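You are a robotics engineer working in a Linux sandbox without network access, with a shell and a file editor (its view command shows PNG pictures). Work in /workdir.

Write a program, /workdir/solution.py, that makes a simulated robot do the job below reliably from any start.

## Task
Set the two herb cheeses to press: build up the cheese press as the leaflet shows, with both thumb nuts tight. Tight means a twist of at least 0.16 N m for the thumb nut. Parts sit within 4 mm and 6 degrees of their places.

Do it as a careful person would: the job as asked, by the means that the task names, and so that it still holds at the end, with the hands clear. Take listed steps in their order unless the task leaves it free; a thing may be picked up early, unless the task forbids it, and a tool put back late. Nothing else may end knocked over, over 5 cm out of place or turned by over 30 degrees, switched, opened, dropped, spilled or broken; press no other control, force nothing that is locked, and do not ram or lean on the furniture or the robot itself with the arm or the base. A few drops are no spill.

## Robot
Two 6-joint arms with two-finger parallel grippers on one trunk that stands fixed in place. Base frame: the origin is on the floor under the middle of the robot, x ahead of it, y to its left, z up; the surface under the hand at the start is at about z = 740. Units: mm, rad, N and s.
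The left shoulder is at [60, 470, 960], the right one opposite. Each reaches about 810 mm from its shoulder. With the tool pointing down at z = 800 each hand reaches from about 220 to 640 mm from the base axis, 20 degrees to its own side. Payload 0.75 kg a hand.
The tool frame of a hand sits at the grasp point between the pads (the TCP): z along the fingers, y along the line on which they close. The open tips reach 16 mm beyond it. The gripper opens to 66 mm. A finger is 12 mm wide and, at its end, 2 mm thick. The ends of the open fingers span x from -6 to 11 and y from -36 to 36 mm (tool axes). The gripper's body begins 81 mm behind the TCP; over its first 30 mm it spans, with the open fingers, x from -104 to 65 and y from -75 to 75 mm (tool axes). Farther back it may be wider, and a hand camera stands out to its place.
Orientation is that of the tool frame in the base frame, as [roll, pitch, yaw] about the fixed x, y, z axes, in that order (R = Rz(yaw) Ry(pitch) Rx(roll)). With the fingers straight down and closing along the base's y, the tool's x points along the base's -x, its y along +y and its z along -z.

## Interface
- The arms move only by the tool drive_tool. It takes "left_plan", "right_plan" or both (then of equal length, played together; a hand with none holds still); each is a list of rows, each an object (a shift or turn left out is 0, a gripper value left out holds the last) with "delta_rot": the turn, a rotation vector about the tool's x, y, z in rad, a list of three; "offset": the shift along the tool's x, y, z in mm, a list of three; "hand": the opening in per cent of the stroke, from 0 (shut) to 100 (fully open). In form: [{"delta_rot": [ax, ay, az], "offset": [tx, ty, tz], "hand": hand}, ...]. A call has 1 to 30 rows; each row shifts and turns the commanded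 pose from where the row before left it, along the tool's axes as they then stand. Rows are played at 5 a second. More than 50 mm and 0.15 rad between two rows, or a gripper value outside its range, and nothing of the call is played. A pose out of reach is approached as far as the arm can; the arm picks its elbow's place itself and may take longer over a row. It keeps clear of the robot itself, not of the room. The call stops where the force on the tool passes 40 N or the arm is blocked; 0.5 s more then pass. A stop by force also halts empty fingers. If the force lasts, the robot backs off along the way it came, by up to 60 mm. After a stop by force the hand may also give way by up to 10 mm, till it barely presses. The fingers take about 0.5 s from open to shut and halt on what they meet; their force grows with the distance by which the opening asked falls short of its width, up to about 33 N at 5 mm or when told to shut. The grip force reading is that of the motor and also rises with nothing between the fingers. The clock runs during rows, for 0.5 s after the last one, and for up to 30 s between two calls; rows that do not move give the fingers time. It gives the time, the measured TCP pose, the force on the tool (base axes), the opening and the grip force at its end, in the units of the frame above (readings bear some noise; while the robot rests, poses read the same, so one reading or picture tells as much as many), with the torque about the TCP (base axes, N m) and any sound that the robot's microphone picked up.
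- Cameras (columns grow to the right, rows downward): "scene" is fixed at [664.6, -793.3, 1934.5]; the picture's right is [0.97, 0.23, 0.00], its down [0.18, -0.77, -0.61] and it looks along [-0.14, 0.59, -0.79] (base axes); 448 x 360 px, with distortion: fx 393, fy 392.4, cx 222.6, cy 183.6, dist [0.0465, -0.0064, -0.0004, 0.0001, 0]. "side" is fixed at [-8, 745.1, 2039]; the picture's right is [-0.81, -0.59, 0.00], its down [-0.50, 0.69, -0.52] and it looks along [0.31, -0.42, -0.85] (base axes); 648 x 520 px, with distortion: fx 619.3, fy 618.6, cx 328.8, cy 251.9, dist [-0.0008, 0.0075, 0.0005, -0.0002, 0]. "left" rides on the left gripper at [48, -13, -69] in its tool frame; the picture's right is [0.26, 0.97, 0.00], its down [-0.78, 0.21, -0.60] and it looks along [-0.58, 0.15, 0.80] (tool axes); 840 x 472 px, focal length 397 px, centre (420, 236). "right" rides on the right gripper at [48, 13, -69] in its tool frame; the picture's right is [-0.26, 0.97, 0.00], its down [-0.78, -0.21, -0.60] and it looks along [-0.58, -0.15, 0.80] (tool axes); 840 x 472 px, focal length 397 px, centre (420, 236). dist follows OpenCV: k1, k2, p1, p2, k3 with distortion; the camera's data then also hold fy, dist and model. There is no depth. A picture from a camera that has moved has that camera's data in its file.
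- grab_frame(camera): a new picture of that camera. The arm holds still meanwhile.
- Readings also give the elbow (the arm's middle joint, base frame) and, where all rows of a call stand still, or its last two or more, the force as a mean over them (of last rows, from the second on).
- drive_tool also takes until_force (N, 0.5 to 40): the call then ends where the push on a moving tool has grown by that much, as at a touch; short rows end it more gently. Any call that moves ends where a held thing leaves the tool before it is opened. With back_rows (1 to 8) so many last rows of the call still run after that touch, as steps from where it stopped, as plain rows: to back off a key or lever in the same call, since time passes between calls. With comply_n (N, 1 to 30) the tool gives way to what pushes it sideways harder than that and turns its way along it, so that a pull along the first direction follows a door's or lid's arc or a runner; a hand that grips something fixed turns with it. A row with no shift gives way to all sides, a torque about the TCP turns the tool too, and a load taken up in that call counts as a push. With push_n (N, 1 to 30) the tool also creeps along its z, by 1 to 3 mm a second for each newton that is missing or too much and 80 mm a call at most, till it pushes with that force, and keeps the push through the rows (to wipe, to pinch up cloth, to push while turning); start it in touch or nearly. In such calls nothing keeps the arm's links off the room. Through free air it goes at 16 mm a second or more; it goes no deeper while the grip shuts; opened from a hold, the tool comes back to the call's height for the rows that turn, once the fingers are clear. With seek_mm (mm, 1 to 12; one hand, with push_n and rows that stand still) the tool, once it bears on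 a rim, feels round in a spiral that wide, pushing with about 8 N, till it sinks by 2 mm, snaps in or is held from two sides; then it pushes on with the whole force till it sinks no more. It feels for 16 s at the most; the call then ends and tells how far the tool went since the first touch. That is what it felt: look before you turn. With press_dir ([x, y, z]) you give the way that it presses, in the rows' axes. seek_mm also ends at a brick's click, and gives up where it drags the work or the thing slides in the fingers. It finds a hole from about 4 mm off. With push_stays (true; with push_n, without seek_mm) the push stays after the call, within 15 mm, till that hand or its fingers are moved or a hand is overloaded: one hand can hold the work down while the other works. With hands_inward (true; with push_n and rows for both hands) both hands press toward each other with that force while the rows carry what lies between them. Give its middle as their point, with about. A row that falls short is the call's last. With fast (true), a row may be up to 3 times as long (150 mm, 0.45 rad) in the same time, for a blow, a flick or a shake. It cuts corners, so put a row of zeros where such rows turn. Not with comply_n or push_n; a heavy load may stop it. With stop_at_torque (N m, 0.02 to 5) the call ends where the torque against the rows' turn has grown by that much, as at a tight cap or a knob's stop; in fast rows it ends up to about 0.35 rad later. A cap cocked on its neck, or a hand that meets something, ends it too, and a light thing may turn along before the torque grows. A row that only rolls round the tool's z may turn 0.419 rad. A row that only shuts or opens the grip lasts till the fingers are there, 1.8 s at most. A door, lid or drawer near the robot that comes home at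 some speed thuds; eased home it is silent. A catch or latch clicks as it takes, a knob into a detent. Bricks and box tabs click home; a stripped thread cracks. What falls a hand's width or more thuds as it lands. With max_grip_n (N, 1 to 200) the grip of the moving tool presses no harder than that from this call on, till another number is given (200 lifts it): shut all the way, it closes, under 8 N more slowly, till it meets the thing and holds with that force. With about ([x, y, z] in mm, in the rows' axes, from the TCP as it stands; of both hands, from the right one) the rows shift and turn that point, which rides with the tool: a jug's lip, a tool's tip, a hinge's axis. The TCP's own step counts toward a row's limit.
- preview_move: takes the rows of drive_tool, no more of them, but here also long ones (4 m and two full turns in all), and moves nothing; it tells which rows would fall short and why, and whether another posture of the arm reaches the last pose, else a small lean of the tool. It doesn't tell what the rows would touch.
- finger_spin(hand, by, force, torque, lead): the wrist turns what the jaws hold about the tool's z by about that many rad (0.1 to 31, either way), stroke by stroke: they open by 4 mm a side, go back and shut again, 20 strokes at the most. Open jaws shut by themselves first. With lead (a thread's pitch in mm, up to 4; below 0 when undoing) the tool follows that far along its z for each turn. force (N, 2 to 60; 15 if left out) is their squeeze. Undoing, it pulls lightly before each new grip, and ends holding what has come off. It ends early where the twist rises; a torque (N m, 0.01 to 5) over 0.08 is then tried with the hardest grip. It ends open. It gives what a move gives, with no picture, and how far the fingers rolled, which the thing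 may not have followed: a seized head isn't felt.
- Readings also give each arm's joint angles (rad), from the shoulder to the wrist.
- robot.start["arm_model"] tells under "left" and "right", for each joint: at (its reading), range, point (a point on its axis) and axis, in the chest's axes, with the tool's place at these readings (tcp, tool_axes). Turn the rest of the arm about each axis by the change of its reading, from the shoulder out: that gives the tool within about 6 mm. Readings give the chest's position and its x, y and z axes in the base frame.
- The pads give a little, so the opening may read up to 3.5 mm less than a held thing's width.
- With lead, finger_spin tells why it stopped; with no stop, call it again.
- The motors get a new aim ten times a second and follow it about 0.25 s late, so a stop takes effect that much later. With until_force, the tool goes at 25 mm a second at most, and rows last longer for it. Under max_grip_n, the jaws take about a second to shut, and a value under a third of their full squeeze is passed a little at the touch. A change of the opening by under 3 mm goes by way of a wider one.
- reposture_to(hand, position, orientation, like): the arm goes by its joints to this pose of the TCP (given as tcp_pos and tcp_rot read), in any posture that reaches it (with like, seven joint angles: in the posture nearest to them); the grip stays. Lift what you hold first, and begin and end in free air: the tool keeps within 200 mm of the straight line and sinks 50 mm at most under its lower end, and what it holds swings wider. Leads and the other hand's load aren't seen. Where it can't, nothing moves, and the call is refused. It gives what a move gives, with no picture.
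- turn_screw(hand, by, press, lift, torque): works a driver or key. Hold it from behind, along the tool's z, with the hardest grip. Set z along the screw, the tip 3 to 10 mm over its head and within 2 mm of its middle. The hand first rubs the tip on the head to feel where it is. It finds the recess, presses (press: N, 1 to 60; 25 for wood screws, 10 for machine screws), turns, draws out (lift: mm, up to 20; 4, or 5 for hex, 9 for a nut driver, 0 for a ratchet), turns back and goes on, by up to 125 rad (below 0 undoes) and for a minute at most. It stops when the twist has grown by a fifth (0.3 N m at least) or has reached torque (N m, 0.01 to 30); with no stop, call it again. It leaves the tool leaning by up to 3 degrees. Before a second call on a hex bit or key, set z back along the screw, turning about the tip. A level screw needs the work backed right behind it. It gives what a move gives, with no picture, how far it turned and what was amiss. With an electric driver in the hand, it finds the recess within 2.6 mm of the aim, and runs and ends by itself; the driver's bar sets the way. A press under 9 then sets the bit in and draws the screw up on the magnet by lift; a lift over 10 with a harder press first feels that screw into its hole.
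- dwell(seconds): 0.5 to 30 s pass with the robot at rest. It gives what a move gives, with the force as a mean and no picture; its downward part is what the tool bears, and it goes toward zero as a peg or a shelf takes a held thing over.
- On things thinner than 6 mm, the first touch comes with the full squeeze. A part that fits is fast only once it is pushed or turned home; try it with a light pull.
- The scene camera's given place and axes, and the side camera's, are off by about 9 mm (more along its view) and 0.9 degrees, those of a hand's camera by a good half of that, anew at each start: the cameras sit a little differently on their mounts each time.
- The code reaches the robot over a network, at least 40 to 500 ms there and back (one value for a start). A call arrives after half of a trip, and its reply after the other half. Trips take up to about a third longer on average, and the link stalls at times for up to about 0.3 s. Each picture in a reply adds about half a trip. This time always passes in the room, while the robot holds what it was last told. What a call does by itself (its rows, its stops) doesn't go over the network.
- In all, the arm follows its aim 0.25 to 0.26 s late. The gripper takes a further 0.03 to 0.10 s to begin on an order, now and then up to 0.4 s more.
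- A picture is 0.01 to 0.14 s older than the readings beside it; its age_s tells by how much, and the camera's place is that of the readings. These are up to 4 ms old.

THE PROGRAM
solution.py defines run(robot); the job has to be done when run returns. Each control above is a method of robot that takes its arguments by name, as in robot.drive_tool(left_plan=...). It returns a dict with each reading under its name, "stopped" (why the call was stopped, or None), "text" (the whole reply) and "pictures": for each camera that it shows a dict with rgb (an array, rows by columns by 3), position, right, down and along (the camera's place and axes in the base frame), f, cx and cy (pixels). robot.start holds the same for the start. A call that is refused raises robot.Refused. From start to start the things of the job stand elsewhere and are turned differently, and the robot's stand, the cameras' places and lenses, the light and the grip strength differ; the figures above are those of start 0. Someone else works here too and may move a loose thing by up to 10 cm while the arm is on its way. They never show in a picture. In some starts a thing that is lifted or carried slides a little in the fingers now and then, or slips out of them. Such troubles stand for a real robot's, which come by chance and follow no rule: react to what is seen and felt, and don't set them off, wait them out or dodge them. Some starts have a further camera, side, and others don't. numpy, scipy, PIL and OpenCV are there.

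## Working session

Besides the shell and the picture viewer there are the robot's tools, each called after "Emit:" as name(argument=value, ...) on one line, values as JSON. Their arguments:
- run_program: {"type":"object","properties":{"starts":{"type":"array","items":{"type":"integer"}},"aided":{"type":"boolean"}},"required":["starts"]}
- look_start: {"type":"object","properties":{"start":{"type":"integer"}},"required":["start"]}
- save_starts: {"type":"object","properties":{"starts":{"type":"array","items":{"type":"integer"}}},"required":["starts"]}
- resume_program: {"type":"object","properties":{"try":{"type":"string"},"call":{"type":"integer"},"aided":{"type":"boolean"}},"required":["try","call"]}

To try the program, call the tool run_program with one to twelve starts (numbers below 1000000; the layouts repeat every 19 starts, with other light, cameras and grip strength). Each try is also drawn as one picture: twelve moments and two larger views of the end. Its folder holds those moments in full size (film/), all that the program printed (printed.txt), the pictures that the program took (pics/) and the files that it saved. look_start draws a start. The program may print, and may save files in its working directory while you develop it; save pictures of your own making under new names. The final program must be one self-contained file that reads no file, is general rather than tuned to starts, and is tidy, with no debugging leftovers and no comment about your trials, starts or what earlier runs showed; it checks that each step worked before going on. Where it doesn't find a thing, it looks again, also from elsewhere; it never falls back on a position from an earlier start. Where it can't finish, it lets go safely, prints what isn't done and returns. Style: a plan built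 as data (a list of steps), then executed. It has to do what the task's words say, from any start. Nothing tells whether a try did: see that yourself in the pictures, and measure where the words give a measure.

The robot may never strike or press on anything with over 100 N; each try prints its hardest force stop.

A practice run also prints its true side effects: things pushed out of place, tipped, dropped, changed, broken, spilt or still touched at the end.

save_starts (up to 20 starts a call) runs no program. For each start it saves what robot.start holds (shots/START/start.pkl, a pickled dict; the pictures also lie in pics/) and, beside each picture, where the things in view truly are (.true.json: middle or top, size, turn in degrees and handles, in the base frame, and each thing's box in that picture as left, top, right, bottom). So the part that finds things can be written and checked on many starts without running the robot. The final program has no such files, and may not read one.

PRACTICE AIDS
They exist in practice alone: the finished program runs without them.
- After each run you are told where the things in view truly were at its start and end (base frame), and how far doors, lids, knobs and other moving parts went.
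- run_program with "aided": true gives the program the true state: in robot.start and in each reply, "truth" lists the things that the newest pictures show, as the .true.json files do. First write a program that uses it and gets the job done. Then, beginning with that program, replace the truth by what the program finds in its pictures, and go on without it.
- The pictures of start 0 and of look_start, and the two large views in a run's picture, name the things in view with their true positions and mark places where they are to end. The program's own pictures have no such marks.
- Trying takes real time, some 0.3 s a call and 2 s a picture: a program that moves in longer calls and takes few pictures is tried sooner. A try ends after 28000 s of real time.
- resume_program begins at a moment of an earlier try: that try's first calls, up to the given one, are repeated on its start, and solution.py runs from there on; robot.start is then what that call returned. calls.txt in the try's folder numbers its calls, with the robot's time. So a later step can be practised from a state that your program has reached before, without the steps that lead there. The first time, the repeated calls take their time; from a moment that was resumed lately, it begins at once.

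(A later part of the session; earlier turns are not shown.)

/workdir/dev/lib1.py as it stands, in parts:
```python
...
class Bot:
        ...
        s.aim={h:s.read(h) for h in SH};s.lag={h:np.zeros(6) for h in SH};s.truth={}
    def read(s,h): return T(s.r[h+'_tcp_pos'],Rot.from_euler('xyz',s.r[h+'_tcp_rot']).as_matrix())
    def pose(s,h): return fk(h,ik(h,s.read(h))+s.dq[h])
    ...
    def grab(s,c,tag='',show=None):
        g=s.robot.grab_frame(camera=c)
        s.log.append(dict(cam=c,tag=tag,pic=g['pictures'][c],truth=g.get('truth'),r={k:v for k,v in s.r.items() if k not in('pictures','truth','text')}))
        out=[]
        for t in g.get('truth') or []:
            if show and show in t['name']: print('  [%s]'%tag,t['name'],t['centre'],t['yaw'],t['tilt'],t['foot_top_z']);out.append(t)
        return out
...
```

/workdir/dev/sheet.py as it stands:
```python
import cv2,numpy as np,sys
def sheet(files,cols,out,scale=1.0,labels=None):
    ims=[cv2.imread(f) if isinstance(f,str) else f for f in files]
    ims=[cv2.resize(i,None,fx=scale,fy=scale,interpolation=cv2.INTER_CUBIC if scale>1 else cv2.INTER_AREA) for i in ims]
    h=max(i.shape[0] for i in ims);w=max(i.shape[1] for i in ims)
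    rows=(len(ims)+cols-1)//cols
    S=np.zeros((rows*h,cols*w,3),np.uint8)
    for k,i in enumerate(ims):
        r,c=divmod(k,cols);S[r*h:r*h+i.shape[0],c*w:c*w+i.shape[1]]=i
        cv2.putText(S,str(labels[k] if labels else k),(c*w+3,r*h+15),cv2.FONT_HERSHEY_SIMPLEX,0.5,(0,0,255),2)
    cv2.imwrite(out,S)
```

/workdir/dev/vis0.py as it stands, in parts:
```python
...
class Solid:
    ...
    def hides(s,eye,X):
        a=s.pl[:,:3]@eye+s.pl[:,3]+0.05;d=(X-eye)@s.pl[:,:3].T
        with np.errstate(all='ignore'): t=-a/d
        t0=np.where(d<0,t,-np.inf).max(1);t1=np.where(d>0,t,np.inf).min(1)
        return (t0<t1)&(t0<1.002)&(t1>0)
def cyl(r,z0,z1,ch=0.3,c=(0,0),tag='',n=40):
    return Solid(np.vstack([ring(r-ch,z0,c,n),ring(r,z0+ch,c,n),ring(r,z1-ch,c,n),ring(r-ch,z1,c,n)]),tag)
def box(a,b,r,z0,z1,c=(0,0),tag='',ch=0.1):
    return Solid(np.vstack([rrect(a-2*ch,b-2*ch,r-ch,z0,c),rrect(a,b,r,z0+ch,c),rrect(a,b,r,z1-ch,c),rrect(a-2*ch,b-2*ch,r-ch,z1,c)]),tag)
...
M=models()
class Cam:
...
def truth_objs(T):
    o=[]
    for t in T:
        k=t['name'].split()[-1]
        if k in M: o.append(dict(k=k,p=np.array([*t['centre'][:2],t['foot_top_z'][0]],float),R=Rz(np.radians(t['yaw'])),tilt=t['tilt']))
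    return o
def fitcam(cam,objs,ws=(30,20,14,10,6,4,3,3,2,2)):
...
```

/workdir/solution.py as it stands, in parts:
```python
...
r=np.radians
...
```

View /workdir/view/a.png

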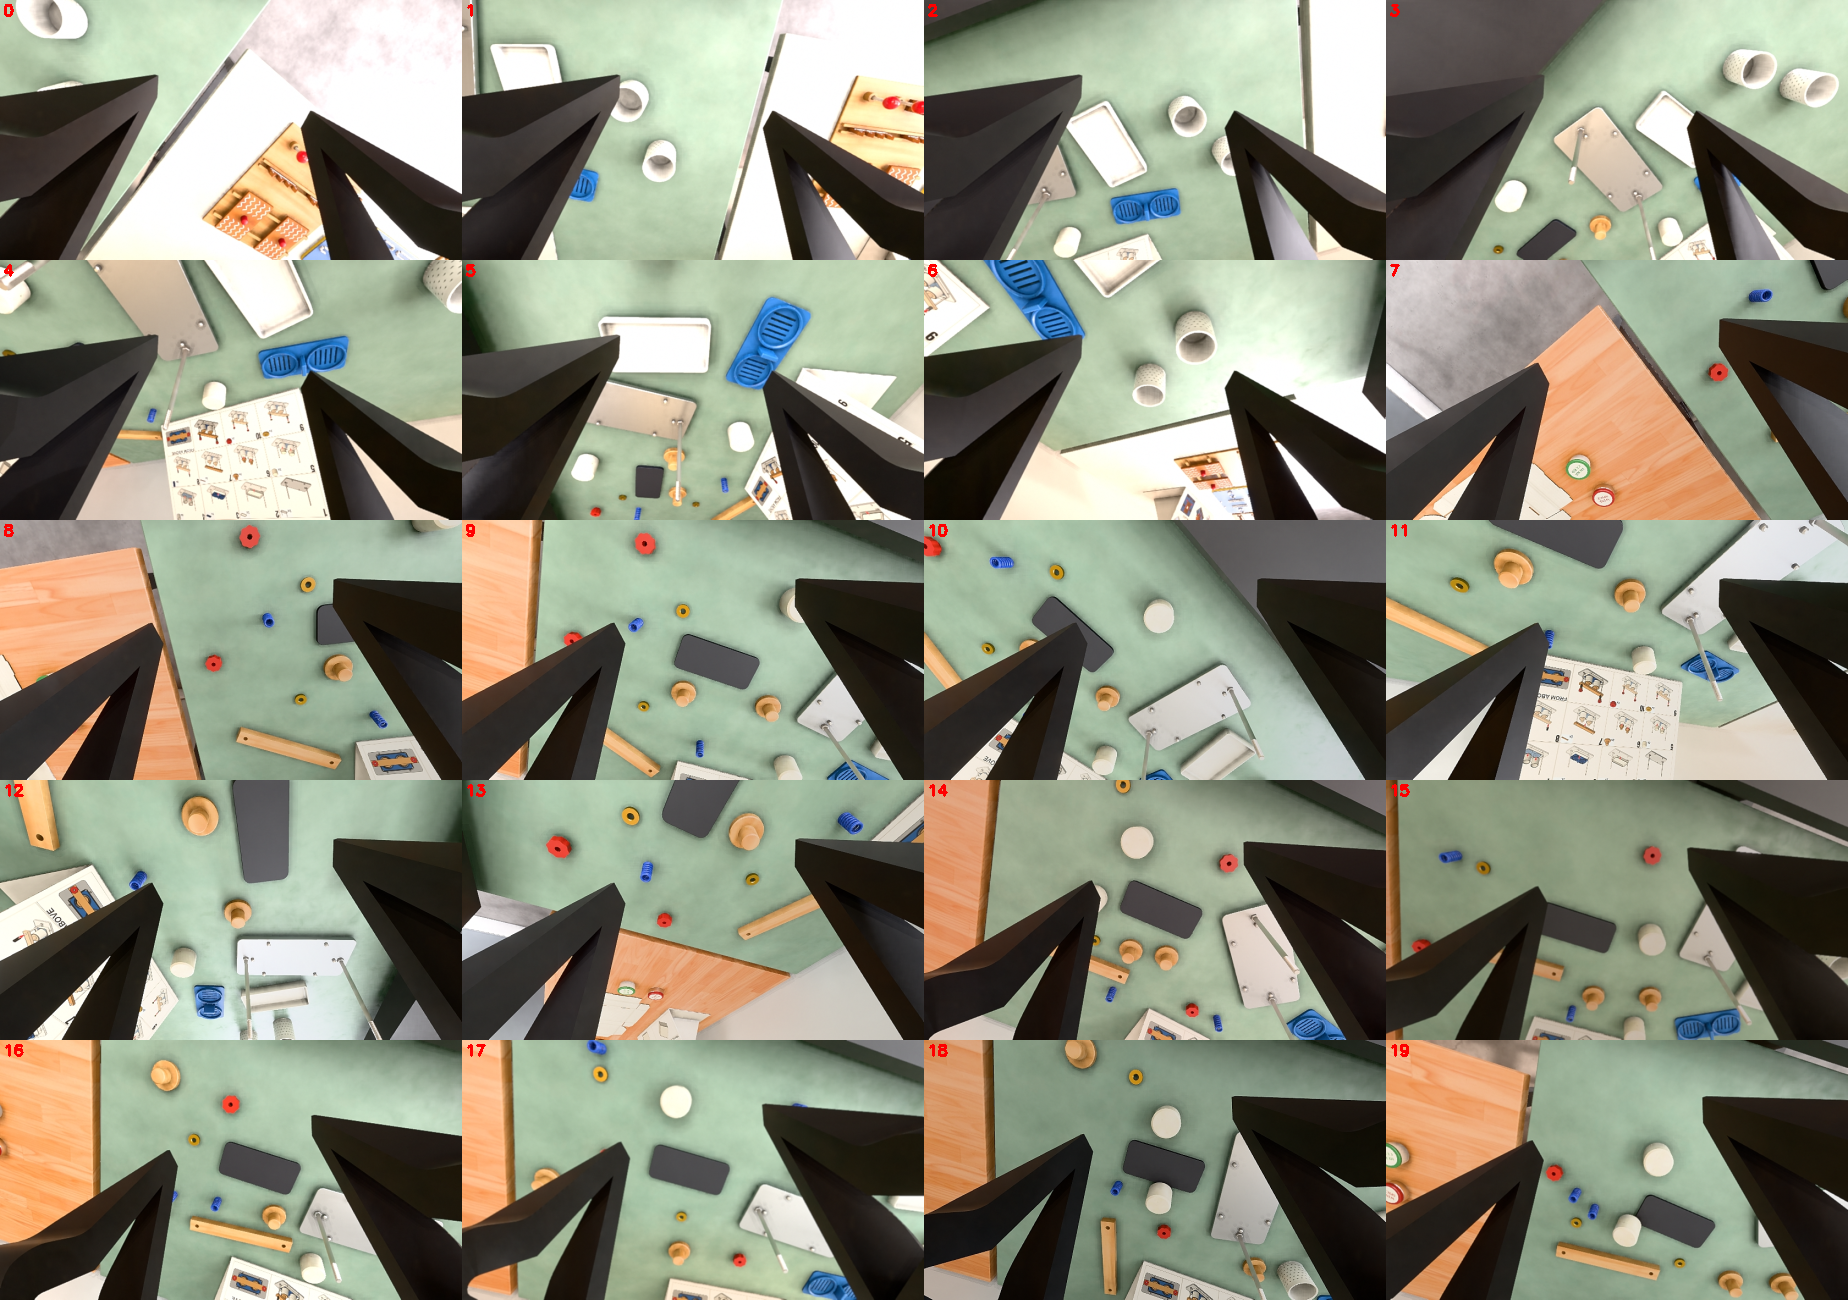

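```bash
cd /workdir/dev; cat > t7.py <<'E'
from vis0 import *
import glob,re
M['base']=[box(250,120,12,0,12,ch=1)]+[cyl(4,16,181,1,(x,0),'rod',20) for x in(-105,105)]
S={}
for d in sorted(glob.glob('../runs/013_start*')):
    L=pickle.load(open(d+'/log.pkl','rb'));s=int(re.findall(r'\d+',d)[-1])
    TT={(t['name'],*t['centre']):t for l in L for t in l['truth']};objs=truth_objs(TT.values())
    for i,l in enumerate(L):
        if i%7 in(0,6): continue
        c=Cam(l['pic']);f=fitcam(c,objs)
        if f is None or f[1]>.6 or f[2]<200: continue
        vv,uu=np.mgrid[2:470:3,2:838:3];u=np.c_[uu.ravel(),vv.ravel()];ray=np.c_[(u-c.c)/c.f,np.ones(len(u))]@c.R.T
        W=c.p+ray*((740.01-c.p[2])/ray[:,2])[:,None];lab=np.full(len(u),-1)
        ok=(ray[:,2]<-.2)&(W[:,0]>250)&(W[:,0]<690)&(abs(W[:,1])<600)&(c.dark[u[:,1],u[:,0]]==0)
        cnt=np.zeros(len(u),int)
        for k,o in enumerate(objs):
            near=np.linalg.norm(W-o['p'],axis=1)<300;hit=np.zeros(len(u),bool)
            for T in M[o['k']][:1]:
                hit[near]|=T.hides(o['R'].T@(c.p-o['p']),(W[near]-o['p'])@o['R'])
            lab[hit]=k;cnt+=hit
        lab[cnt>1]=-2;lab=lab.reshape(uu.shape).astype(np.float32);pure=(cv2.erode(lab,np.ones((3,3)))==cv2.dilate(lab,np.ones((3,3)))).ravel();lab=lab.ravel().astype(int)
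        px=np.log(c.img[u[:,1],u[:,0]]+8);F=np.c_[px[:,0]-px[:,1],px[:,2]-px[:,1],px[:,1]]
        ref=np.median(F[ok&(lab==-1)&(F[:,2]>4.4)],0)
        if i%7==2: print(s,l['cam'],ref,np.exp(ref[2]))
        S.setdefault('table',[]).append(F[ok&pure&(lab==-1)]-ref)
        for k,o in enumerate(objs): S.setdefault(o['k'],[]).append(F[pure&(lab==k)&((c.dark[u[:,1],u[:,0]]==0)|(o['k']=='slate'))]-ref)
S={k:np.vstack(v) for k,v in S.items()};pickle.dump(S,open('col.pkl','wb'))
I=[]
for k,v in S.items():
    print(k,len(v),'u',np.percentile(v[:,0],[3,20,50,80,97]),'v',np.percentile(v[:,1],[3,20,50,80,97]),'l',np.percentile(v[:,2],[3,50,97]))
E
time python t7.py
```

```text
0 left [-0.09 -0.18  5.26] 191.643
0 right [-0.11 -0.18  5.23] 186.01053
10 left [-0.14 -0.18  5.29] 199.16556
12 left [-0.13 -0.14  5.15] 171.68277
14 left [-0.16 -0.13  5.16] 173.38669
14 right [-0.13 -0.15  5.32] 203.62787
15 left [-0.1  -0.14  5.38] 217.99341
15 right [-0.13 -0.14  5.31] 202.96034
16 left [-0.12 -0.14  5.09] 162.45695
16 right [-0.13 -0.15  5.05] 156.47108
17 left [-0.07 -0.18  5.16] 174.83742
17 right [-0.13 -0.15  5.21] 182.4066
3 left [-0.13 -0.11  5.2 ] 181.57687
3 right [-0.09 -0.14  5.28] 196.51921
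4 right [-0.08 -0.16  5.19] 179.786
7 left [-0.09 -0.17  5.11] 165.5333
7 right [-0.06 -0.17  5.28] 195.41165
table 1055351 u [-0.02 -0.01  0.    0.01  0.16] v [-0.04 -0.01  0.    0.02  0.11] l [-0.78  0.    0.16]
base 110863 u [0.1  0.13 0.16 0.19 0.22] v [0.01 0.05 0.1  0.12 0.15] l [-0.36  0.04  0.31]
tray 58551 u [0.1  0.14 0.16 0.17 0.19] v [0.03 0.08 0.1  0.12 0.16] l [-0.28  0.29  0.49]
grid 33565 u [-1.5  -1.06 -0.76 -0.57 -0.25] v [0.47 0.58 0.62 0.66 0.73] l [-1.21 -0.55 -0.23]
bar 15782 u [0.28 0.35 0.39 0.43 0.48] v [-0.62 -0.37 -0.25 -0.18 -0.11] l [-0.72 -0.04  0.1 ]
mould 27766 u [0.1  0.13 0.15 0.18 0.21] v [-0.01  0.03  0.06  0.1   0.14] l [-0.68  0.03  0.41]
cheese 18487 u [0.1  0.14 0.16 0.17 0.19] v [-0.04  0.03  0.06  0.09  0.15] l [-0.19  0.25  0.47]
follower 9048 u [0.19 0.38 0.43 0.47 0.51] v [-0.8  -0.51 -0.37 -0.24 -0.05] l [-0.77 -0.17  0.07]
spring 1451 u [-0.79 -0.52 -0.34 -0.2  -0.02] v [0.39 0.73 0.83 0.93 1.11] l [-1.88 -0.84 -0.36]
washer 996 u [-0.01  0.27  0.38  0.41  0.45] v [-1.77 -1.49 -1.14 -0.56 -0.01] l [-1.27 -0.29 -0.01]
nut 3275 u [0.71 1.08 1.33 1.55 1.96] v [-0.79 -0.44 -0.14  0.    0.1 ] l [-2.35 -1.05 -0.41]
slate 4747 u [0.11 0.13 0.15 0.17 0.22] v [-0.07  0.06  0.14  0.16  0.17] l [-1.49 -0.95 -0.64]
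real	1m45.160s
user	2m14.813s
sys	0m6.242s
```

```bash
mkdir -p /workdir/dev/src; cd /workdir/dev/src; cat > a_geometry.py <<'E'
"""Build up the cheese press with two arms and their hand cameras.

The parts are found by fitting their outlines to the pictures. The same fit calibrates the
arms, so that a part in the fingers can be lined up with its place. PLAN lists the steps.
Lengths are in mm and angles in rad; a pose is a 4 x 4 matrix.
"""
import itertools
from collections import namedtuple

import cv2
import numpy as np
from numpy.linalg import inv, norm
from scipy.spatial.transform import Rotation

TABLE = 740.0
WORK_AREA = np.array([[195.0, -730.0], [830.0, 670.0]])
DEG = np.pi / 180
UP = np.array([0.0, 0.0, 1.0])


class Setback(Exception):
    """A step did not come out as it should."""


# ---------------------------------------------------------------------------- geometry

def frame(shift=(0, 0, 0), turn=(0, 0, 0)):
    pose = np.eye(4)
    pose[:3, :3] = cv2.Rodrigues(np.array(turn, float))[0]
    pose[:3, 3] = shift
    return pose


def rise(height):
    return frame((0, 0, height))


def spin(angle):
    return frame(turn=(0, 0, angle))


def turn_of(pose):
    return Rotation.from_matrix(pose[:3, :3]).as_rotvec()


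def apply(pose, points):
    return np.asarray(points) @ pose[:3, :3].T + pose[:3, 3]


def about(point, turn):
    """The motion that turns space about a point."""
    return frame(point, turn) @ frame(-np.asarray(point))


def nudged(pose, step):
    """The pose shifted by step[:3] and turned about its own origin by step[3:], in outer axes."""
    return frame(step[:3]) @ about(pose[:3, 3], step[3:]) @ pose


def unit(vectors):
    return vectors / np.maximum(norm(vectors, axis=-1, keepdims=True), 1e-9)


def cross(a, b):
    return a[..., [1, 2, 0]] * b[..., [2, 0, 1]] - a[..., [2, 0, 1]] * b[..., [1, 2, 0]]


def tilt_of(pose):
    return float(np.arccos(np.clip(pose[2, 2], -1, 1)))


def bearing(vector):
    return float(np.arctan2(vector[1], vector[0]))


def corners(xs, ys, zs):
    return np.array(list(itertools.product(xs, ys, zs)), float)

E
cat > b_shapes.py <<'E'

# ---------------------------------------------------------------------------- shapes

def oblong(length, width, radius, centre=(0, 0)):
    """Points around a rectangle with round corners, anticlockwise."""
    count = int(np.clip(radius, 4, 16))
    arcs = []
    for quarter, signs in enumerate([(1, 1), (-1, 1), (-1, -1), (1, -1)]):
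        angles = (quarter + (np.arange(count) + 0.5) / count) * np.pi / 2
        middle = np.multiply(signs, (length / 2 - radius, width / 2 - radius)) + centre
        arcs.append(middle + radius * np.c_[np.cos(angles), np.sin(angles)])
    points = []
    for arc, following in zip(arcs, arcs[1:] + arcs[:1]):
        side = np.linspace(arc[-1], following[0], 2 + int(norm(following[0] - arc[-1]) / 4))
        points += [arc, side[1:-1]]
    return np.pad(np.vstack(points), ((0, 0), (0, 1)))


def circle(radius, centre=(0, 0), lobe=0.0):
    """Points around a circle, or around a knob with eight lobes of that height."""
    angles = np.linspace(0, 2 * np.pi, 64 if radius > 7 else 32, endpoint=False)
    radii = radius + lobe * np.cos(8 * angles)
    return np.c_[centre[0] + radii * np.cos(angles), centre[1] + radii * np.sin(angles), 0 * angles]


def normals_of(rim):
    ahead = unit(np.roll(rim, -1, 0) - rim)
    return cross(unit(ahead + np.roll(ahead, 1, 0)), UP)


class Prism:
    """A body with upright sides. Bores show as rims in its top; a floor makes the bore a cavity."""
    SIDES = np.vstack([circle(1.0)[::2], UP, -UP])

    def __init__(self, rim, low, high, bevel=0.5, bores=(), floor=None, faint=False):
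        self.rim, self.low, self.high, self.bevel, self.faint = rim, low, high, bevel, faint
        self.normals = normals_of(rim)
        self.convex_normals = normals_of(cv2.blur(np.tile(rim, (3, 1)), (1, 9))[len(rim):2 * len(rim)])
        self.bores = [(bore + UP * high, normals_of(bore)) for bore in bores]
        self.cavity = None if floor is None else Prism(bores[0], floor, high + 1)
        self.vertices = np.vstack([rim + UP * low, rim + UP * high])
        self.extent = (self.vertices @ self.SIDES.T).max(0)
        self.middle = self.vertices.mean(0)
        self.radius = norm(self.vertices - self.middle, axis=1).max()

    def distance(self, points):
        """How far the points lie outside of the body, at least."""
        return (points @ self.SIDES.T - self.extent).max(-1)

    def edges(self, eye):
        """Points of the outline seen from the eye, their outward normals, and which are not bores."""
        facing = ((eye - self.rim) * self.convex_normals).sum(1) > 0
        core, along = self.rim - self.bevel * self.normals, cross(UP, self.normals)
        low, high = self.low + self.bevel, self.high - self.bevel
        pieces = []
        for height, sign, in_view in ((low, -1, eye[2] < low), (high, 1, eye[2] > high)):
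            shown = facing != in_view
            pieces.append((core[shown] + UP * height, along[shown], self.normals[shown] + sign * UP))
        heights = np.arange(low + 1, high, 2.0)[:, None] * UP
        for i in np.flatnonzero(facing != np.roll(facing, 1)):
            pieces.append((core[i] + heights, UP + 0 * heights, self.normals[i] + 0 * heights))
        outer = sum(len(piece[0]) for piece in pieces)
        if eye[2] > self.high + 10:
            pieces += [(bore, cross(UP, normals), normals) for bore, normals in self.bores]
        points, along, outward = (np.vstack(column) for column in zip(*pieces))
        normals = unit(cross(along, points - eye))
        normals *= np.where((normals * outward).sum(1) < 0, -1, 1)[:, None]
        points[:outer] += self.bevel * normals[:outer]
        return points, normals, np.arange(len(points)) < outer

    def hides(self, eye, points):
        rays = points - eye
        hidden = norm(cross(unit(rays), self.middle - eye), axis=1) < self.radius
        if hidden.any():
            rays = rays[hidden]
            slopes = rays @ self.SIDES.T + 1e-9
            meets = (self.extent - 0.3 - self.SIDES @ eye) / slopes
            enter = np.where(slopes < 0, meets, 0).max(1)
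            blocked = enter < np.where(slopes > 0, meets, 1).min(1).clip(max=1)
            if self.cavity:
                blocked &= np.maximum(self.cavity.distance(eye + rays * enter[:, None]),
                                      self.cavity.distance(eye + rays)) > 0.5
            hidden[hidden] = blocked
        return hidden


ROD_X, ROD_TOP = 105.0, 181.0
RING_X = 40.0
SIDES_OF_PRESS = (-1, 1)

# Each kind has its origin under its middle. `turns` is the order of its symmetry, 0 if round.
Kind = namedtuple("Kind", "count colour turns prisms")
KINDS = {
    "base": Kind(1, "pale", 2, [Prism(oblong(250, 120, 12), 0, 12, 1.5)] + [
        Prism(circle(4, (side * ROD_X, 0)), 18, ROD_TOP, 1.3, faint=True) for side in SIDES_OF_PRESS]),
    "tray": Kind(1, "pale", 2, [Prism(oblong(170, 90, 8), 0, 22, 0.8, [oblong(164, 84, 5)], floor=3)]),
    "grid": Kind(1, "sky", 2, [Prism(oblong(160, 80, 10), 0, 4, 0.8), Prism(oblong(8, 30, 2), 4, 34)] + [
        Prism(circle(35, (side * RING_X, 0)), 4, 10, 0.8, [circle(31.5, (side * RING_X, 0))], floor=4, faint=True)
        for side in SIDES_OF_PRESS]),
    "mould": Kind(2, "pale", 0, [Prism(circle(30), 0, 60, 0.8, [circle(27)], floor=3)]),
    "cheese": Kind(2, "pale", 0, [Prism(circle(25.5), 0, 46, 4)]),
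    "follower": Kind(2, "wood", 0, [Prism(circle(26), 0, 12, 1.5), Prism(circle(13), 12, 40, 1.5)]),
    "bar": Kind(1, "wood", 2, [
        Prism(oblong(244, 32, 1), 0, 16, 0.8, [circle(5, (side * ROD_X, 0)) for side in SIDES_OF_PRESS])]),
    "spring": Kind(2, "blue", 0, [Prism(circle(8.7), 0, 36, 1.5)]),
    "washer": Kind(2, "brass", 0, [Prism(circle(12), 0, 6, 0.5, [circle(5)])]),
    "nut": Kind(2, "red", 0, [Prism(circle(15.2, lobe=0.75), 0, 18, 0.5, [circle(4.3)])]),
    "slate": Kind(1, "dark", 2, [Prism(oblong(160, 75, 10), 0, 8, 0.8)]),
}


def finger_pieces(opening):
    """The two fingers as convex sets of points in the tool frame."""
    tip = corners((-2, 7.8), (0, 2.2), (16.5,))
    waist = corners((-13.2, 14.2), (3, 15.7), (-15,))
    root = corners((-24, 20), (5, 28), (-45,))
    hub = np.vstack([corners((10, 16), (3, 30), (-28,)), corners((10, 27), (3, 60), (-40, -58))])
    pieces = [np.vstack([tip, waist]), np.vstack([waist, root]), hub]
    return [(piece + (0, opening / 2, 0)) * (1, sign, 1) for sign in (1, -1) for piece in pieces]

E
cat > c_vision.py <<'E'

# ---------------------------------------------------------------------------- pictures

FOCAL, CENTRE, SIZE = 397.1, np.array([419.5, 235.5]), np.array([840, 472])

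# Colours as the log of red and of blue over green, taken against the table's: middle and spread.
COLOURS = {
    "table": ((0.0, 0.0), (0.04, 0.06)), "pale": ((0.16, 0.08), (0.04, 0.07)),
    "wood": ((0.41, -0.32), (0.07, 0.16)), "brass": ((0.38, -1.2), (0.1, 0.3)),
    "red": ((1.3, -0.15), (0.28, 0.2)), "sky": ((-0.8, 0.62), (0.22, 0.08)),
    "blue": ((-0.36, 0.85), (0.16, 0.14)), "dark": ((0.15, 0.12), (0.1, 0.1)),
}
LABEL = {name: number for number, name in enumerate([*COLOURS, "unseen"])}
TABLE_TINT = np.array([-0.115, -0.15, 5.2])


def pixels_of(points):
    """Pixels of points that are given in the camera's frame."""
    return points[..., :2] / np.maximum(points[..., 2:], 1.0) * FOCAL + CENTRE


def rays_of(camera, pixels):
    return np.c_[(pixels - CENTRE) / FOCAL, np.ones(len(pixels))] @ camera[:3, :3].T


def on_level(camera, pixels, height):
    """Where the pixels' rays meet a level plane."""
    rays = rays_of(camera, pixels)
    return camera[:3, 3] + rays * (height - camera[2, 3]) / np.minimum(rays[:, 2:], -1e-3)


def lookup(image, pixels):
    columns, rows = (np.clip(np.rint(pixels[..., i]).astype(int), 0, SIZE[i] - 1) for i in (0, 1))
    return image[rows, columns]


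def paint(mask, points, value):
    """Fill the convex hull of points that are given in the camera's frame."""
    points = points[points[:, 2] > 4]
    if len(points) > 2:
        cv2.fillConvexPoly(mask, cv2.convexHull(pixels_of(points).round().astype(np.int32)), value)


def profiles(image, pixels, normals, steps):
    grid = (pixels[:, None] + normals[:, None] * steps[None, :, None]).astype(np.float32)
    return cv2.remap(image, grid[..., 0], grid[..., 1], cv2.INTER_LINEAR, borderMode=cv2.BORDER_REPLICATE)


def peaks(strength, steps, windows, least):
    """The strongest peak near the middle of each row, and whether it is a real one."""
    best = (strength * np.exp(-0.5 * (steps / windows[:, None]) ** 2)
            * (abs(steps) <= windows[:, None] + 0.5))[:, 1:-1].argmax(1) + 1
    before, top, after = (strength[np.arange(len(best)), best + i] for i in (-1, 0, 1))
    fine = np.clip(0.5 * (before - after) / np.minimum(before - 2 * top + after, -1e-6), -1, 1)
    return steps[best] + fine * (steps[1] - steps[0]), (top > least) & (top >= np.maximum(before, after))


class Picture:
    """A hand camera's picture with its colour labels and the arm's readings at that moment."""

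    def __init__(self, rgb, joints, opening, tint):
        self.joints, self.opening = joints, opening
        self.image = cv2.GaussianBlur(rgb.astype(np.float32), (0, 0), 0.7)
        red, green, blue = cv2.split(np.log(self.image + 8))
        tones = [red - green, blue - green, green]
        sparse = np.stack([tone[::4, ::4].ravel() for tone in tones], 1)
        for spread in (0.08, 0.05):
            like = (norm(sparse[:, :2] - tint[:2], axis=1) < spread) & (abs(sparse[:, 2] - tint[2]) < 0.5)
            if like.sum() > 1200:
                tint = np.median(sparse[like], 0)
        self.tint = tint
        reds, blues, light = (tone - np.float32(level) for tone, level in zip(tones, tint))
        misfit = np.stack([abs(reds - middle[0]) / spread[0] + abs(blues - middle[1]) / spread[1]
                           for middle, spread in COLOURS.values()])
        misfit[LABEL["dark"]] += 50 * (light > -0.6)
        misfit[LABEL["pale"]] += 50 * (light <= -0.6)
        misfit[LABEL["table"]] += 50 * (light < -1.3)
        self.labels = misfit.argmin(0).astype(np.uint8)

    def mask_fingers(self, mount):
        mask = np.zeros_like(self.labels)
        for piece in finger_pieces(self.opening):
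            paint(mask, apply(inv(mount), piece), 1)
        mask = cv2.dilate(mask, np.ones((9, 9), np.uint8))
        mask[:3] = mask[-3:] = mask[:, :3] = mask[:, -3:] = 1
        self.labels[mask > 0] = LABEL["unseen"]

    def sharp_edges(self, pixels, normals, windows):
        """Offsets along the normals to the nearest change of colour or brightness."""
        steps = np.arange(-windows.max() - 1.5, windows.max() + 1.6, 0.5)
        shades = profiles(self.image, pixels, normals, steps)
        change = shades[:, 2:] - shades[:, :-2]
        return peaks(norm(change - 0.6 * change.mean(2, keepdims=True), axis=2), steps[1:-1], windows, 2.5)

    def colour_edges(self, pixels, normals, windows, colours):
        """Offsets along the normals to the nearest place where a colour ends."""
        steps = np.arange(-round(windows.max()) - 4.5, round(windows.max()) + 5)
        labels = lookup(self.labels, pixels[:, None] + normals[:, None] * steps[None, :, None])
        inside = labels == colours[:, None]
        outside = np.where(labels == LABEL["table"], 1, 0.7 * (~inside & (labels != LABEL["unseen"])))
        count = len(steps) - 5
        strength = (sum(inside[:, i:i + count] for i in range(3)) * sum(outside[:, i:i + count] for i in range(3, 6)))
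        return peaks(strength / 9, steps[2:-3] + 0.5, windows, 0.4)


def robust_step(slopes, offsets, scale, information, pull):
    """One Gauss-Newton step that discounts outliers, with the information that results."""
    step = np.zeros(slopes.shape[1])
    for _ in range(5):
        weights = 0.15 / (scale ** 2 + (offsets - slopes @ step) ** 2)
        total = information + slopes.T @ (slopes * weights[:, None])
        step = np.linalg.solve(total, slopes.T @ (weights * offsets) + pull)
    return step, total


def in_picture(camera, points, normals):
    """Pixels of edge points, the edges' normals there, and pixels per mm of the points' motion."""
    local, across = (points - camera[:3, 3]) @ camera[:3, :3], normals @ camera[:3, :2]
    gain = FOCAL / np.maximum(local[:, 2], 1) / np.maximum(norm(across, axis=1), 1e-3)
    return pixels_of(local), unit(across), normals * gain[:, None]


def motion_slopes(points, gradients, origin, axes):
    """Pixels per mm and per rad of a shift and a turn about the origin, given in these axes."""
    return np.c_[gradients @ axes, cross(points - origin, gradients) @ axes]


def find_mount(pictures, nominal):
    """The camera's true place on the hand, from the outlines of the open fingers."""
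    lines = np.array([[(7.8, 2.2, 16.5), (14.2, 15.7, -15)], [(-2, 0, 16.5), (7.8, 0, 16.5)],
                      [(-2, 0, 16.5), (-13.2, 3, -15)]]) + (0, pictures[0].opening / 2, 0)
    lines = np.vstack([lines, lines * (1, -1, 1)])
    points = np.vstack([np.linspace(*line, 16)[1:-1] for line in lines])
    along = np.repeat(lines[:, 1] - lines[:, 0], 14, 0)
    core = np.repeat([lines[:3].mean((0, 1)), lines[3:].mean((0, 1))], 42, 0)
    brightness = np.median([picture.image.max(2) for picture in pictures], 0)
    information = np.diag(np.repeat([3.7, 0.45 * DEG], 3) ** -2.0)
    error = np.zeros(6)
    for window in (45, 30, 16, 8, 4, 2, 2):
        mount = nudged(nominal, error)
        normals = unit(cross(along, points - mount[:3, 3]))
        normals *= np.sign(((points - core) * normals).sum(1))[:, None]
        pixels, across, gradients = in_picture(mount, points, normals)
        steps = np.arange(-window - 1.5, window + 1.6, 0.5)
        shades = profiles(brightness, pixels, across, steps)
        offsets, found = peaks(shades[:, 2:] - shades[:, :-2], steps[1:-1], np.full(len(points), window), 8)
        slopes = -motion_slopes(points, gradients, mount[:3, 3], np.eye(3))
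        error += robust_step(slopes[found], offsets[found], max(window / 4, 0.3), information, -information @ error)[0]
    return nudged(nominal, error)


def bare_outline(kind, pose, camera):
    """Pixels and normals of the line along which a thing of this kind would meet its background."""
    eye = apply(inv(pose), camera[:3, 3])
    prisms = [prism for prism in KINDS[kind].prisms if not prism.faint]
    pieces = []
    for prism in prisms:
        points, normals, keep = prism.edges(eye)
        for other in prisms:
            if other is not prism:
                keep &= ~other.hides(eye, eye + 3 * (points - eye))
        pieces.append(np.c_[points, normals][keep])
    pieces = np.vstack(pieces)
    pixels, across, _ = in_picture(camera, apply(pose, pieces[:, :3]), pieces[:, 3:] @ pose[:3, :3].T)
    keep = thinned(pixels, max(2, np.ptp(pixels, axis=0).sum() / 45))
    return pixels[keep], across[keep]


def thinned(pixels, spacing):
    """Picks points of a run so that they lie about that many pixels apart."""
    length = np.r_[0, np.cumsum(norm(np.diff(pixels, axis=0), axis=1))]
    return np.diff(length // spacing, prepend=-1) > 0


def contrast(labels, colour, pixels, across, slack, shifts):
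    """For each shift of an outline: how well it parts the colour from the background, 0 to 1."""
    inner, outer = (lookup(labels, pixels + sign * slack * across + shifts[:, None]) for sign in (-1, 1))
    background = np.full(len(LABEL), 0.55)
    background[[LABEL["table"], LABEL["dark"]]] = 1, 0.85
    background[LABEL[colour]] = 0
    seen = (inner != LABEL["unseen"]) & (outer != LABEL["unseen"])
    return np.where(seen, (inner == LABEL[colour]) * background[outer], 0.4).mean(1), seen.mean(1)


def match(kind, rest, labels, camera, blob):
    """The best score and pose of a thing of this kind, lying in its rest pose, on a blob of pixels."""
    colour, prism = KINDS[kind].colour, KINDS[kind].prisms[0]
    height = apply(rest, prism.middle)[2]
    ground = on_level(camera, blob, height)
    heading = cv2.minAreaRect(ground[:, :2].astype(np.float32))[2] * DEG
    lying = abs(rest[2, 2]) < 0.9
    turns = np.arange(24) * np.pi / 12 if lying else [0, np.pi / 2] if KINDS[kind].turns else [0]
    trials = [(ground.mean(0), heading + turn) for turn in turns]
    scale = FOCAL / apply(inv(camera), ground.mean(0))[2]
    slack = max(1.5, 0.12 * scale * np.sqrt(np.ptp(prism.rim[:, 0]) * np.ptp(prism.rim[:, 1])) / 2)
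    reach, step = np.minimum(np.ptp(blob, axis=0) / 2, 14 * slack) + slack, slack
    for swing in (7 * DEG, 3 * DEG, 1.5 * DEG, 0):
        shifts = corners(*(np.arange(-(side // step), side // step + 1) * step for side in reach), (0,))[:, :2]
        results = []
        for middle, heading in trials:
            pose = frame(middle * (1, 1, 0), (0, 0, heading)) @ rest
            outline = bare_outline(kind, pose, camera)
            scores = contrast(labels, colour, *outline, slack, shifts)[0]
            pixel = pixels_of(apply(inv(camera), middle)) + shifts[scores >= scores.max() - 0.01].mean(0)
            results.append((scores.max(), on_level(camera, pixel[None], height)[0], heading))
        score, middle, heading = max(results, key=lambda result: result[0])
        if score < 0.35:
            break
        trials = [(middle, heading + turn) for turn in ((0, -swing, swing) if len(turns) > 1 else (0,))]
        reach, step = (2 * slack, 2 * slack), slack / 2
    return score, frame(middle * (1, 1, 0), (0, 0, heading)) @ rest

E
cat > d_world.py <<'E'

# ---------------------------------------------------------------------------- the arms' geometry

SHOULDERS = {"left": np.array([60.0, 470.0, 960.0]), "right": np.array([60.0, -470.0, 960.0])}
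MOUNTS = {"left": frame((48, -13, -69), np.radians([-31.13, -23.9, 72.39])),
          "right": frame((48, 13, -69), np.radians([-25.68, -33.25, 100.75]))}
UPPER_ARM, FOREARM, HAND = np.array([59.55, 0, 300]), 300.0, 199.7
JOINT_AXES = np.eye(3)[[2, 1, 1, 2, 1, 2]]
JOINT_SHIFTS = np.array([(0, 0, 0), (0, 0, 0), UPPER_ARM, UP * FOREARM, (0, 0, 0), (0, 0, 0)])


def joint_frames(side, joints):
    frames = [frame(SHOULDERS[side])]
    for shift, axis, angle in zip(JOINT_SHIFTS, JOINT_AXES, joints):
        frames.append(frames[-1] @ frame(shift, axis * angle))
    return frames[1:]


def forward(side, joints):
    return joint_frames(side, joints)[-1] @ rise(HAND)


def backward(side, pose):
    """The joint angles for a tool pose, elbow up; a pose out of reach gets a straight arm."""
    wrist = pose[:3, 3] - HAND * pose[:3, 2] - SHOULDERS[side]
    upper, kink = norm(UPPER_ARM), np.arctan2(UPPER_ARM[0], UPPER_ARM[2])
    bend = np.arccos(np.clip((wrist @ wrist - upper ** 2 - FOREARM ** 2) / (2 * upper * FOREARM), -1, 1))
    waist = bearing(wrist)
    lean = (np.arctan2(norm(wrist[:2]), wrist[2]) - kink
            - np.arctan2(FOREARM * np.sin(bend), upper + FOREARM * np.cos(bend)))
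    hand = (spin(waist) @ frame(turn=(0, lean + bend + kink, 0))).T @ pose
    return np.array([waist, lean, bend + kink, bearing(hand[:2, 2]), tilt_of(hand),
                     np.arctan2(hand[2, 1], -hand[2, 0])])


class Chain:
    """An arm's geometry with what is known of its errors: the offsets of its joint readings,
    that of its tool, and a small remainder that changes with the posture."""
    PRIOR = np.r_[np.array([1.5, 0.7, 0.7, 3.5, 1.5, 3.5]) * DEG, [1.2] * 3, [0.25 * DEG] * 3,
                  [0.4] * 3, [0.07 * DEG] * 3]

    def __init__(self, side):
        self.side, self.mount, self.tint = side, MOUNTS[side], TABLE_TINT
        self.errors, self.block = np.zeros(18), None
        self.joints = self.joints_at_look = np.zeros(6)

    def tool_error(self):
        error = self.errors[6:12] + self.errors[12:]
        return frame(error[:3], error[3:])

    def pose(self):
        return forward(self.side, self.joints + self.errors[:6]) @ self.tool_error()

    def camera(self):
        return self.pose() @ self.mount

    def joints_for(self, pose):
        """What the joints read when the tool truly has this pose."""
        return backward(self.side, pose @ inv(self.tool_error())) - self.errors[:6]

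    def slopes(self, points, gradients):
        """Pixels per unit of each error, for points that stand still in the room."""
        frames = joint_frames(self.side, self.joints + self.errors[:6])
        joints = [cross(points - at[:3, 3], gradients) @ (at[:3, :3] @ axis) for at, axis in zip(frames, JOINT_AXES)]
        pose = self.pose()
        tool = motion_slopes(points, gradients, pose[:3, 3], pose[:3, :3])
        return -np.c_[np.transpose(joints), tool, tool]

    def shift(self, step):
        self.errors = self.errors + step


# ---------------------------------------------------------------------------- what is where

ON_TABLE = np.array([40, 40, 0.2, 0.15 * DEG, 0.15 * DEG, 20 * DEG])
Sighting = namedtuple("Sighting", "share sharp coloured")


class Thing:
    """A part. Its parent is None in the room, the base once it is fitted, an arm while it is held."""

    def __init__(self, kind):
        self.kind, self.prisms = kind, KINDS[kind].prisms
        self.local = self.parent = self.block = None
        self.sighting = Sighting(0, 0, 0)

    def pose(self):
        return self.local if self.parent is None else self.parent.pose() @ self.local

    def shift(self, step):
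        self.local = nudged(self.local, step)


class World:
    """One Kalman filter over the arms' errors and the poses of all things, fed by their outlines."""

    def __init__(self, arms):
        self.arms = arms
        self.things = [Thing(kind) for kind in KINDS for _ in range(KINDS[kind].count)]
        self.base = self.things[0]
        start = 0
        for member in [*arms, *self.things]:
            member.block = slice(start, start + (18 if member in arms else 6))
            start = member.block.stop
        self.covariance = np.eye(start)
        self.forget()

    def forget(self):
        for arm in self.arms:
            self.doubt(arm, Chain.PRIOR, anew=True)
        for thing in self.things:
            thing.local = None

    def known(self):
        return [thing for thing in self.things if thing.local is not None]

    def doubt(self, member, spread, pivot=None, anew=False):
        """Add uncertainty to a member's pose; its turns are about the pivot, if one is given."""
        root = np.diag(np.array(spread, float))
        if pivot is not None:
            root[:3, 3:] = cross(root[3:, 3:], member.local[:3, 3] - pivot).T
        if anew:
            self.covariance[member.block] = self.covariance[:, member.block] = 0
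        self.covariance[member.block, member.block] += root @ root.T

    def put(self, thing, pose, spread, parent=None, pivot=None):
        thing.parent, thing.local = parent, pose if parent is None else inv(parent.pose()) @ pose
        self.doubt(thing, spread, pivot, anew=True)

    def outline(self, thing, arm, picture, bodies):
        """The visible edge points of a thing, and the share of its outline that they make up."""
        pose, camera = thing.pose(), arm.camera()
        eye = apply(inv(pose), camera[:3, 3])
        pieces, total = [], 0
        for prism in thing.prisms:
            points, normals, outer = prism.edges(eye)
            points = apply(pose, points)
            pixels, across, gradients = in_picture(camera, points, normals @ pose[:3, :3].T)
            keep = thinned(pixels, 3.5)
            total += keep.sum() * (not prism.faint)
            keep &= lookup(picture.labels, pixels) != LABEL["unseen"]
            for other, into, body in bodies:
                if keep.any() and not (other is thing and body is prism):
                    keep[keep] = ~body.hides(apply(into, camera[:3, 3]), apply(into, points[keep]))
            role = np.where(prism.faint, 0, 1 + outer)
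            pieces.append(np.c_[points, gradients, pixels, across, role][keep])
        table = np.vstack(pieces)
        return table, (table[:, 10] > 0).sum() / max(total, 1)

    def slopes(self, thing, arm, points, gradients):
        slopes = np.zeros((len(points), len(self.covariance)))
        member = thing
        while isinstance(member, Thing):
            axes = np.eye(3) if member.parent is None else member.parent.pose()[:3, :3]
            slopes[:, member.block] = motion_slopes(points, gradients, member.pose()[:3, 3], axes)
            member = member.parent
        if member is not arm:
            slopes[:, arm.block] = arm.slopes(points, gradients)
        return slopes

    def in_view(self, arm):
        into = inv(arm.camera())
        shown = []
        for thing in self.known():
            local = apply(into @ thing.pose(), np.vstack([prism.vertices[::4] for prism in thing.prisms]))
            inside = (abs(pixels_of(local) - CENTRE) < SIZE / 2).all(1) & (local[:, 2] > 10)
            if inside.any() and local[inside, 2].min() < 750:
                shown.append(thing)
        return shown

    def fit(self, arm, picture, widest):
        """Move the estimate till the outlines lie on the picture's edges."""
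        information, moved = inv(self.covariance), np.zeros(len(self.covariance))
        total, shown = information, self.in_view(arm)
        for thing in self.things:
            thing.sighting = Sighting(0, 0, 0)
        for window in [size for size in (36, 26, 18, 12, 8, 5) if size <= widest] + [3, 2, 2]:
            bodies = [(thing, inv(thing.pose()), prism) for thing in shown for prism in thing.prisms]
            rows = []
            for thing in shown:
                table, share = self.outline(thing, arm, picture, bodies)
                if len(table) < 6:
                    continue
                points, gradients, pixels, across, role = np.split(table, [3, 6, 8, 10], 1)
                slopes = self.slopes(thing, arm, points, gradients)
                windows = np.clip(3 * np.sqrt(((slopes @ self.covariance) * slopes).sum(1)) + 1, 2, window)
                offsets, found = picture.sharp_edges(pixels, across, np.minimum(windows, 6))
                colour, role = LABEL[KINDS[thing.kind].colour], role[:, 0]
                wide = windows > 6
                if wide.any():
                    offsets[wide], found[wide] = picture.colour_edges(
                        pixels[wide], across[wide], windows[wide], np.full(wide.sum(), colour))
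                    found &= ~wide | (role == 2)
                rows.append(np.c_[slopes, offsets][found])
                if (role == 2).any():
                    thing.sighting = Sighting(share, (found & (abs(offsets) < 1.3))[role > 0].mean(), (
                        lookup(picture.labels, pixels - 2.5 * across) == colour)[role == 2].mean())
            if not rows:
                return
            rows = np.vstack(rows)
            step, total = robust_step(rows[:, :-1], rows[:, -1], max(window / 4, 0.6), information,
                                      -information @ moved)
            moved += step
            for member in [*self.arms, *self.known()]:
                member.shift(step[member.block])
        covariance = inv(total)
        self.covariance = (covariance + covariance.T) / 2

    def snapshot(self):
        return self.covariance.copy(), [arm.errors for arm in self.arms], [thing.local for thing in self.things]

    def restore(self, snapshot):
        self.covariance = snapshot[0].copy()
        for arm, errors in zip(self.arms, snapshot[1]):
            arm.errors = errors
        for thing, local in zip(self.things, snapshot[2]):
            thing.local = local

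    def unexplained(self, arm, picture):
        """The picture's labels, and the pixels in the work area that no known thing accounts for."""
        camera = arm.camera()
        covered, area = np.zeros_like(picture.labels), np.zeros_like(picture.labels)
        for thing in self.in_view(arm):
            for prism in thing.prisms:
                paint(covered, apply(inv(camera) @ thing.pose(), prism.vertices), 1)
        spots = corners(*(np.linspace(*span, 30) for span in WORK_AREA.T), (TABLE + 10,))
        spots = apply(inv(camera), spots)
        paint(area, spots[spots[:, 2] > 30], 1)
        labels = np.where(covered > 0, np.uint8(LABEL["unseen"]), picture.labels)
        return labels, (area > 0) & (cv2.dilate(covered, np.ones((7, 7), np.uint8)) == 0)

    def discover(self, arm, picture):
        """Kinds and poses of things in the picture that are not accounted for, the surest first."""
        camera = arm.camera()
        labels, free = self.unexplained(arm, picture)
        finds = []
        for colour in {kind.colour for kind in KINDS.values()}:
            mask = ((labels == LABEL[colour]) & free).astype(np.uint8)
            mask = cv2.morphologyEx(mask, cv2.MORPH_CLOSE, np.ones((3, 3), np.uint8))
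            mask = cv2.morphologyEx(mask, cv2.MORPH_OPEN, np.ones((5, 5), np.uint8))
            for contour in cv2.findContours(mask, cv2.RETR_EXTERNAL, cv2.CHAIN_APPROX_NONE)[0]:
                blob = contour[:, 0].astype(float)
                ground = on_level(camera, blob, TABLE + 10)
                if len(blob) < 20 or norm(ground.mean(0) - camera[:3, 3]) > 750:
                    continue
                area = cv2.contourArea(ground[:, :2].astype(np.float32))
                matches = [(*match(kind, rise(TABLE), labels, camera, blob), kind) for kind in KINDS
                           if KINDS[kind].colour == colour
                           and 0.35 < area / np.prod(np.ptp(KINDS[kind].prisms[0].rim[:, :2], axis=0)) < 9]
                if matches:
                    finds.append(max(matches, key=lambda found: found[0]))
        return [(kind, pose) for score, pose, kind in sorted(finds, key=lambda found: -found[0]) if score > 0.72]

    def observe(self, arm, picture, widest=12):
        """Take in a picture: refine what is known, drop what is gone, add what is new."""
        arm.joints = picture.joints
        kept = min(0.9, np.exp(-norm(arm.joints - arm.joints_at_look) / 0.4))
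        remainder = np.arange(arm.block.start + 12, arm.block.stop)
        self.covariance[remainder] *= kept
        self.covariance[:, remainder] *= kept
        self.covariance[remainder, remainder] += (1 - kept ** 2) * Chain.PRIOR[12:] ** 2
        arm.errors, arm.joints_at_look = arm.errors * np.r_[np.ones(12), np.full(6, kept)], arm.joints
        before = self.snapshot()
        self.fit(arm, picture, widest)
        gone = [thing for thing in self.known() if thing.parent is None and thing.sighting.share > 0.5
                and min(thing.sighting.sharp, thing.sighting.coloured) < 0.35]
        for thing in gone:
            thing.local = None
        new = {}
        for kind, pose in self.discover(arm, picture):
            loose = [thing for thing in self.things if thing.kind == kind and thing.parent is None and thing not in new]
            missing = [thing for thing in loose if thing.local is None]
            if missing:
                new[missing[0]] = pose
        if gone or new:
            seen_from = arm.camera()
            self.restore(before)
            for thing in gone:
                thing.local = None
            for thing, pose in new.items():
                self.put(thing, pose, ON_TABLE)
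            self.fit(arm, picture, max(widest, 8))
E
cd ..; cat > build.py <<'E'
import glob,re,sys
src=''.join(open(f).read() for f in sorted(glob.glob('/workdir/dev/src/*.py')))
open('/workdir/dev/sol.py','w').write(src)
E
cat > dbg.py <<'E'
import numpy as np,cv2,pickle,glob,re,time
import sol
from sol import *
from sheet import sheet
np.set_printoptions(precision=2,suppress=True,linewidth=170)
PAL=np.array([(90,160,90),(255,255,255),(80,150,220),(0,220,255),(0,0,255),(255,200,0),(255,0,0),(40,40,40),(128,0,128)],np.uint8)
def joints(r,h):
    M=np.eye(4);M[:3,:3]=Rotation.from_euler('xyz',r[h+'_tcp_rot']).as_matrix();M[:3,3]=r[h+'_tcp_pos'];return backward(h,M)
def overlay(w,arm,pic,sc=1):
    im=cv2.resize(pic.image[...,::-1].astype(np.uint8),None,fx=sc,fy=sc,interpolation=cv2.INTER_CUBIC)
    sh=w.in_view(arm);bodies=[(t,inv(t.pose()),p) for t in sh for p in t.prisms]
    for t in sh:
        tb,s=w.outline(t,arm,pic,bodies)
        for u in tb[:,6:8]: cv2.circle(im,tuple(((u+.5)*sc).astype(int).tolist()),1,(255,0,255),-1)
        if len(tb): cv2.putText(im,'%s %.1f %.1f %.1f'%(t.kind[:3],*t.sighting),tuple((tb[:,6:8].mean(0)*sc).astype(int).tolist()),0,.45,(0,0,160),1)
    return im
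def truthpose(t):
    return frame((*t['centre'][:2],t['foot_top_z'][0]),(0,0,t['yaw']*DEG))
E
cat > t8.py <<'E'
from dbg import *
I=[]
for f,idx in (('007_start4',[-4,-3,-2,-1]),('011_start11',[2,3]),('013_start15',[3,10]),('013_start10',[9])):
    L=pickle.load(open(f'../runs/{f}/log.pkl','rb'))
    for i in idx:
        l=L[i];h=l['cam']
        L2=L if f[:3]!='011' else pickle.load(open('../runs/007_start11/log.pkl','rb'))
        P=[Picture(m['pic']['rgb'],None,m['r'][h+'_opening'],TABLE_TINT) for m in L2 if m['cam']==h and m['r'][h+'_opening']>65][:6]
        t=time.time();mt=find_mount(P,MOUNTS[h]);t1=time.time()
        p=Picture(l['pic']['rgb'],None,l['r'][h+'_opening'],TABLE_TINT);lab=p.labels.copy();p.mask_fingers(mt)
        print(f,h,p.opening,(mt-MOUNTS[h])[:3,3],turn_of(mt@inv(MOUNTS[h]))/DEG,t1-t,time.time()-t1)
        im=(255*(l['pic']['rgb'][...,::-1]/255.)**.6).astype(np.uint8).copy() if f[:3]!='013' else PAL[lab].copy()
        cv2.drawContours(im,cv2.findContours((p.labels==8).astype(np.uint8),cv2.RETR_LIST,cv2.CHAIN_APPROX_NONE)[0],-1,(255,0,255),1);I.append(im)
sheet(I,3,'../view/a.png',.7)
E
python build.py; python t8.py
```

```text
007_start4 right 49.8 [-0.84 -5.87 -0.91] [ 0.24 -0.25  0.34] 0.264007568359375 0.08221554756164551
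007_start4 right 33.0 [-0.84 -5.87 -0.91] [ 0.24 -0.25  0.34] 0.16989374160766602 0.05399680137634277
007_start4 right 15.8 [-0.84 -5.87 -0.91] [ 0.24 -0.25  0.34] 0.1724545955657959 0.04766130447387695
007_start4 right 0.1 [-0.84 -5.87 -0.91] [ 0.24 -0.25  0.34] 0.1727280616760254 0.052924394607543945
011_start11 right 30.7 [-7.26 -0.81  3.34] [-0.14 -0.44  0.03] 0.168320894241333 0.05000185966491699
011_start11 right 30.7 [-7.26 -0.81  3.34] [-0.14 -0.44  0.03] 0.21168255805969238 0.05520176887512207
013_start15 left 66.2 [ 0.23 -1.2   2.56] [-0.3   0.21  0.53] 0.2051229476928711 0.06357622146606445
013_start15 right 66.0 [-3.21 -0.54  1.42] [ 0.05  0.11 -0.09] 0.17066669464111328 0.04675793647766113
013_start10 right 66.0 [-1.3   0.92  0.14] [-0.2   0.08  0.39] 0.17041254043579102 0.047455549240112305
```

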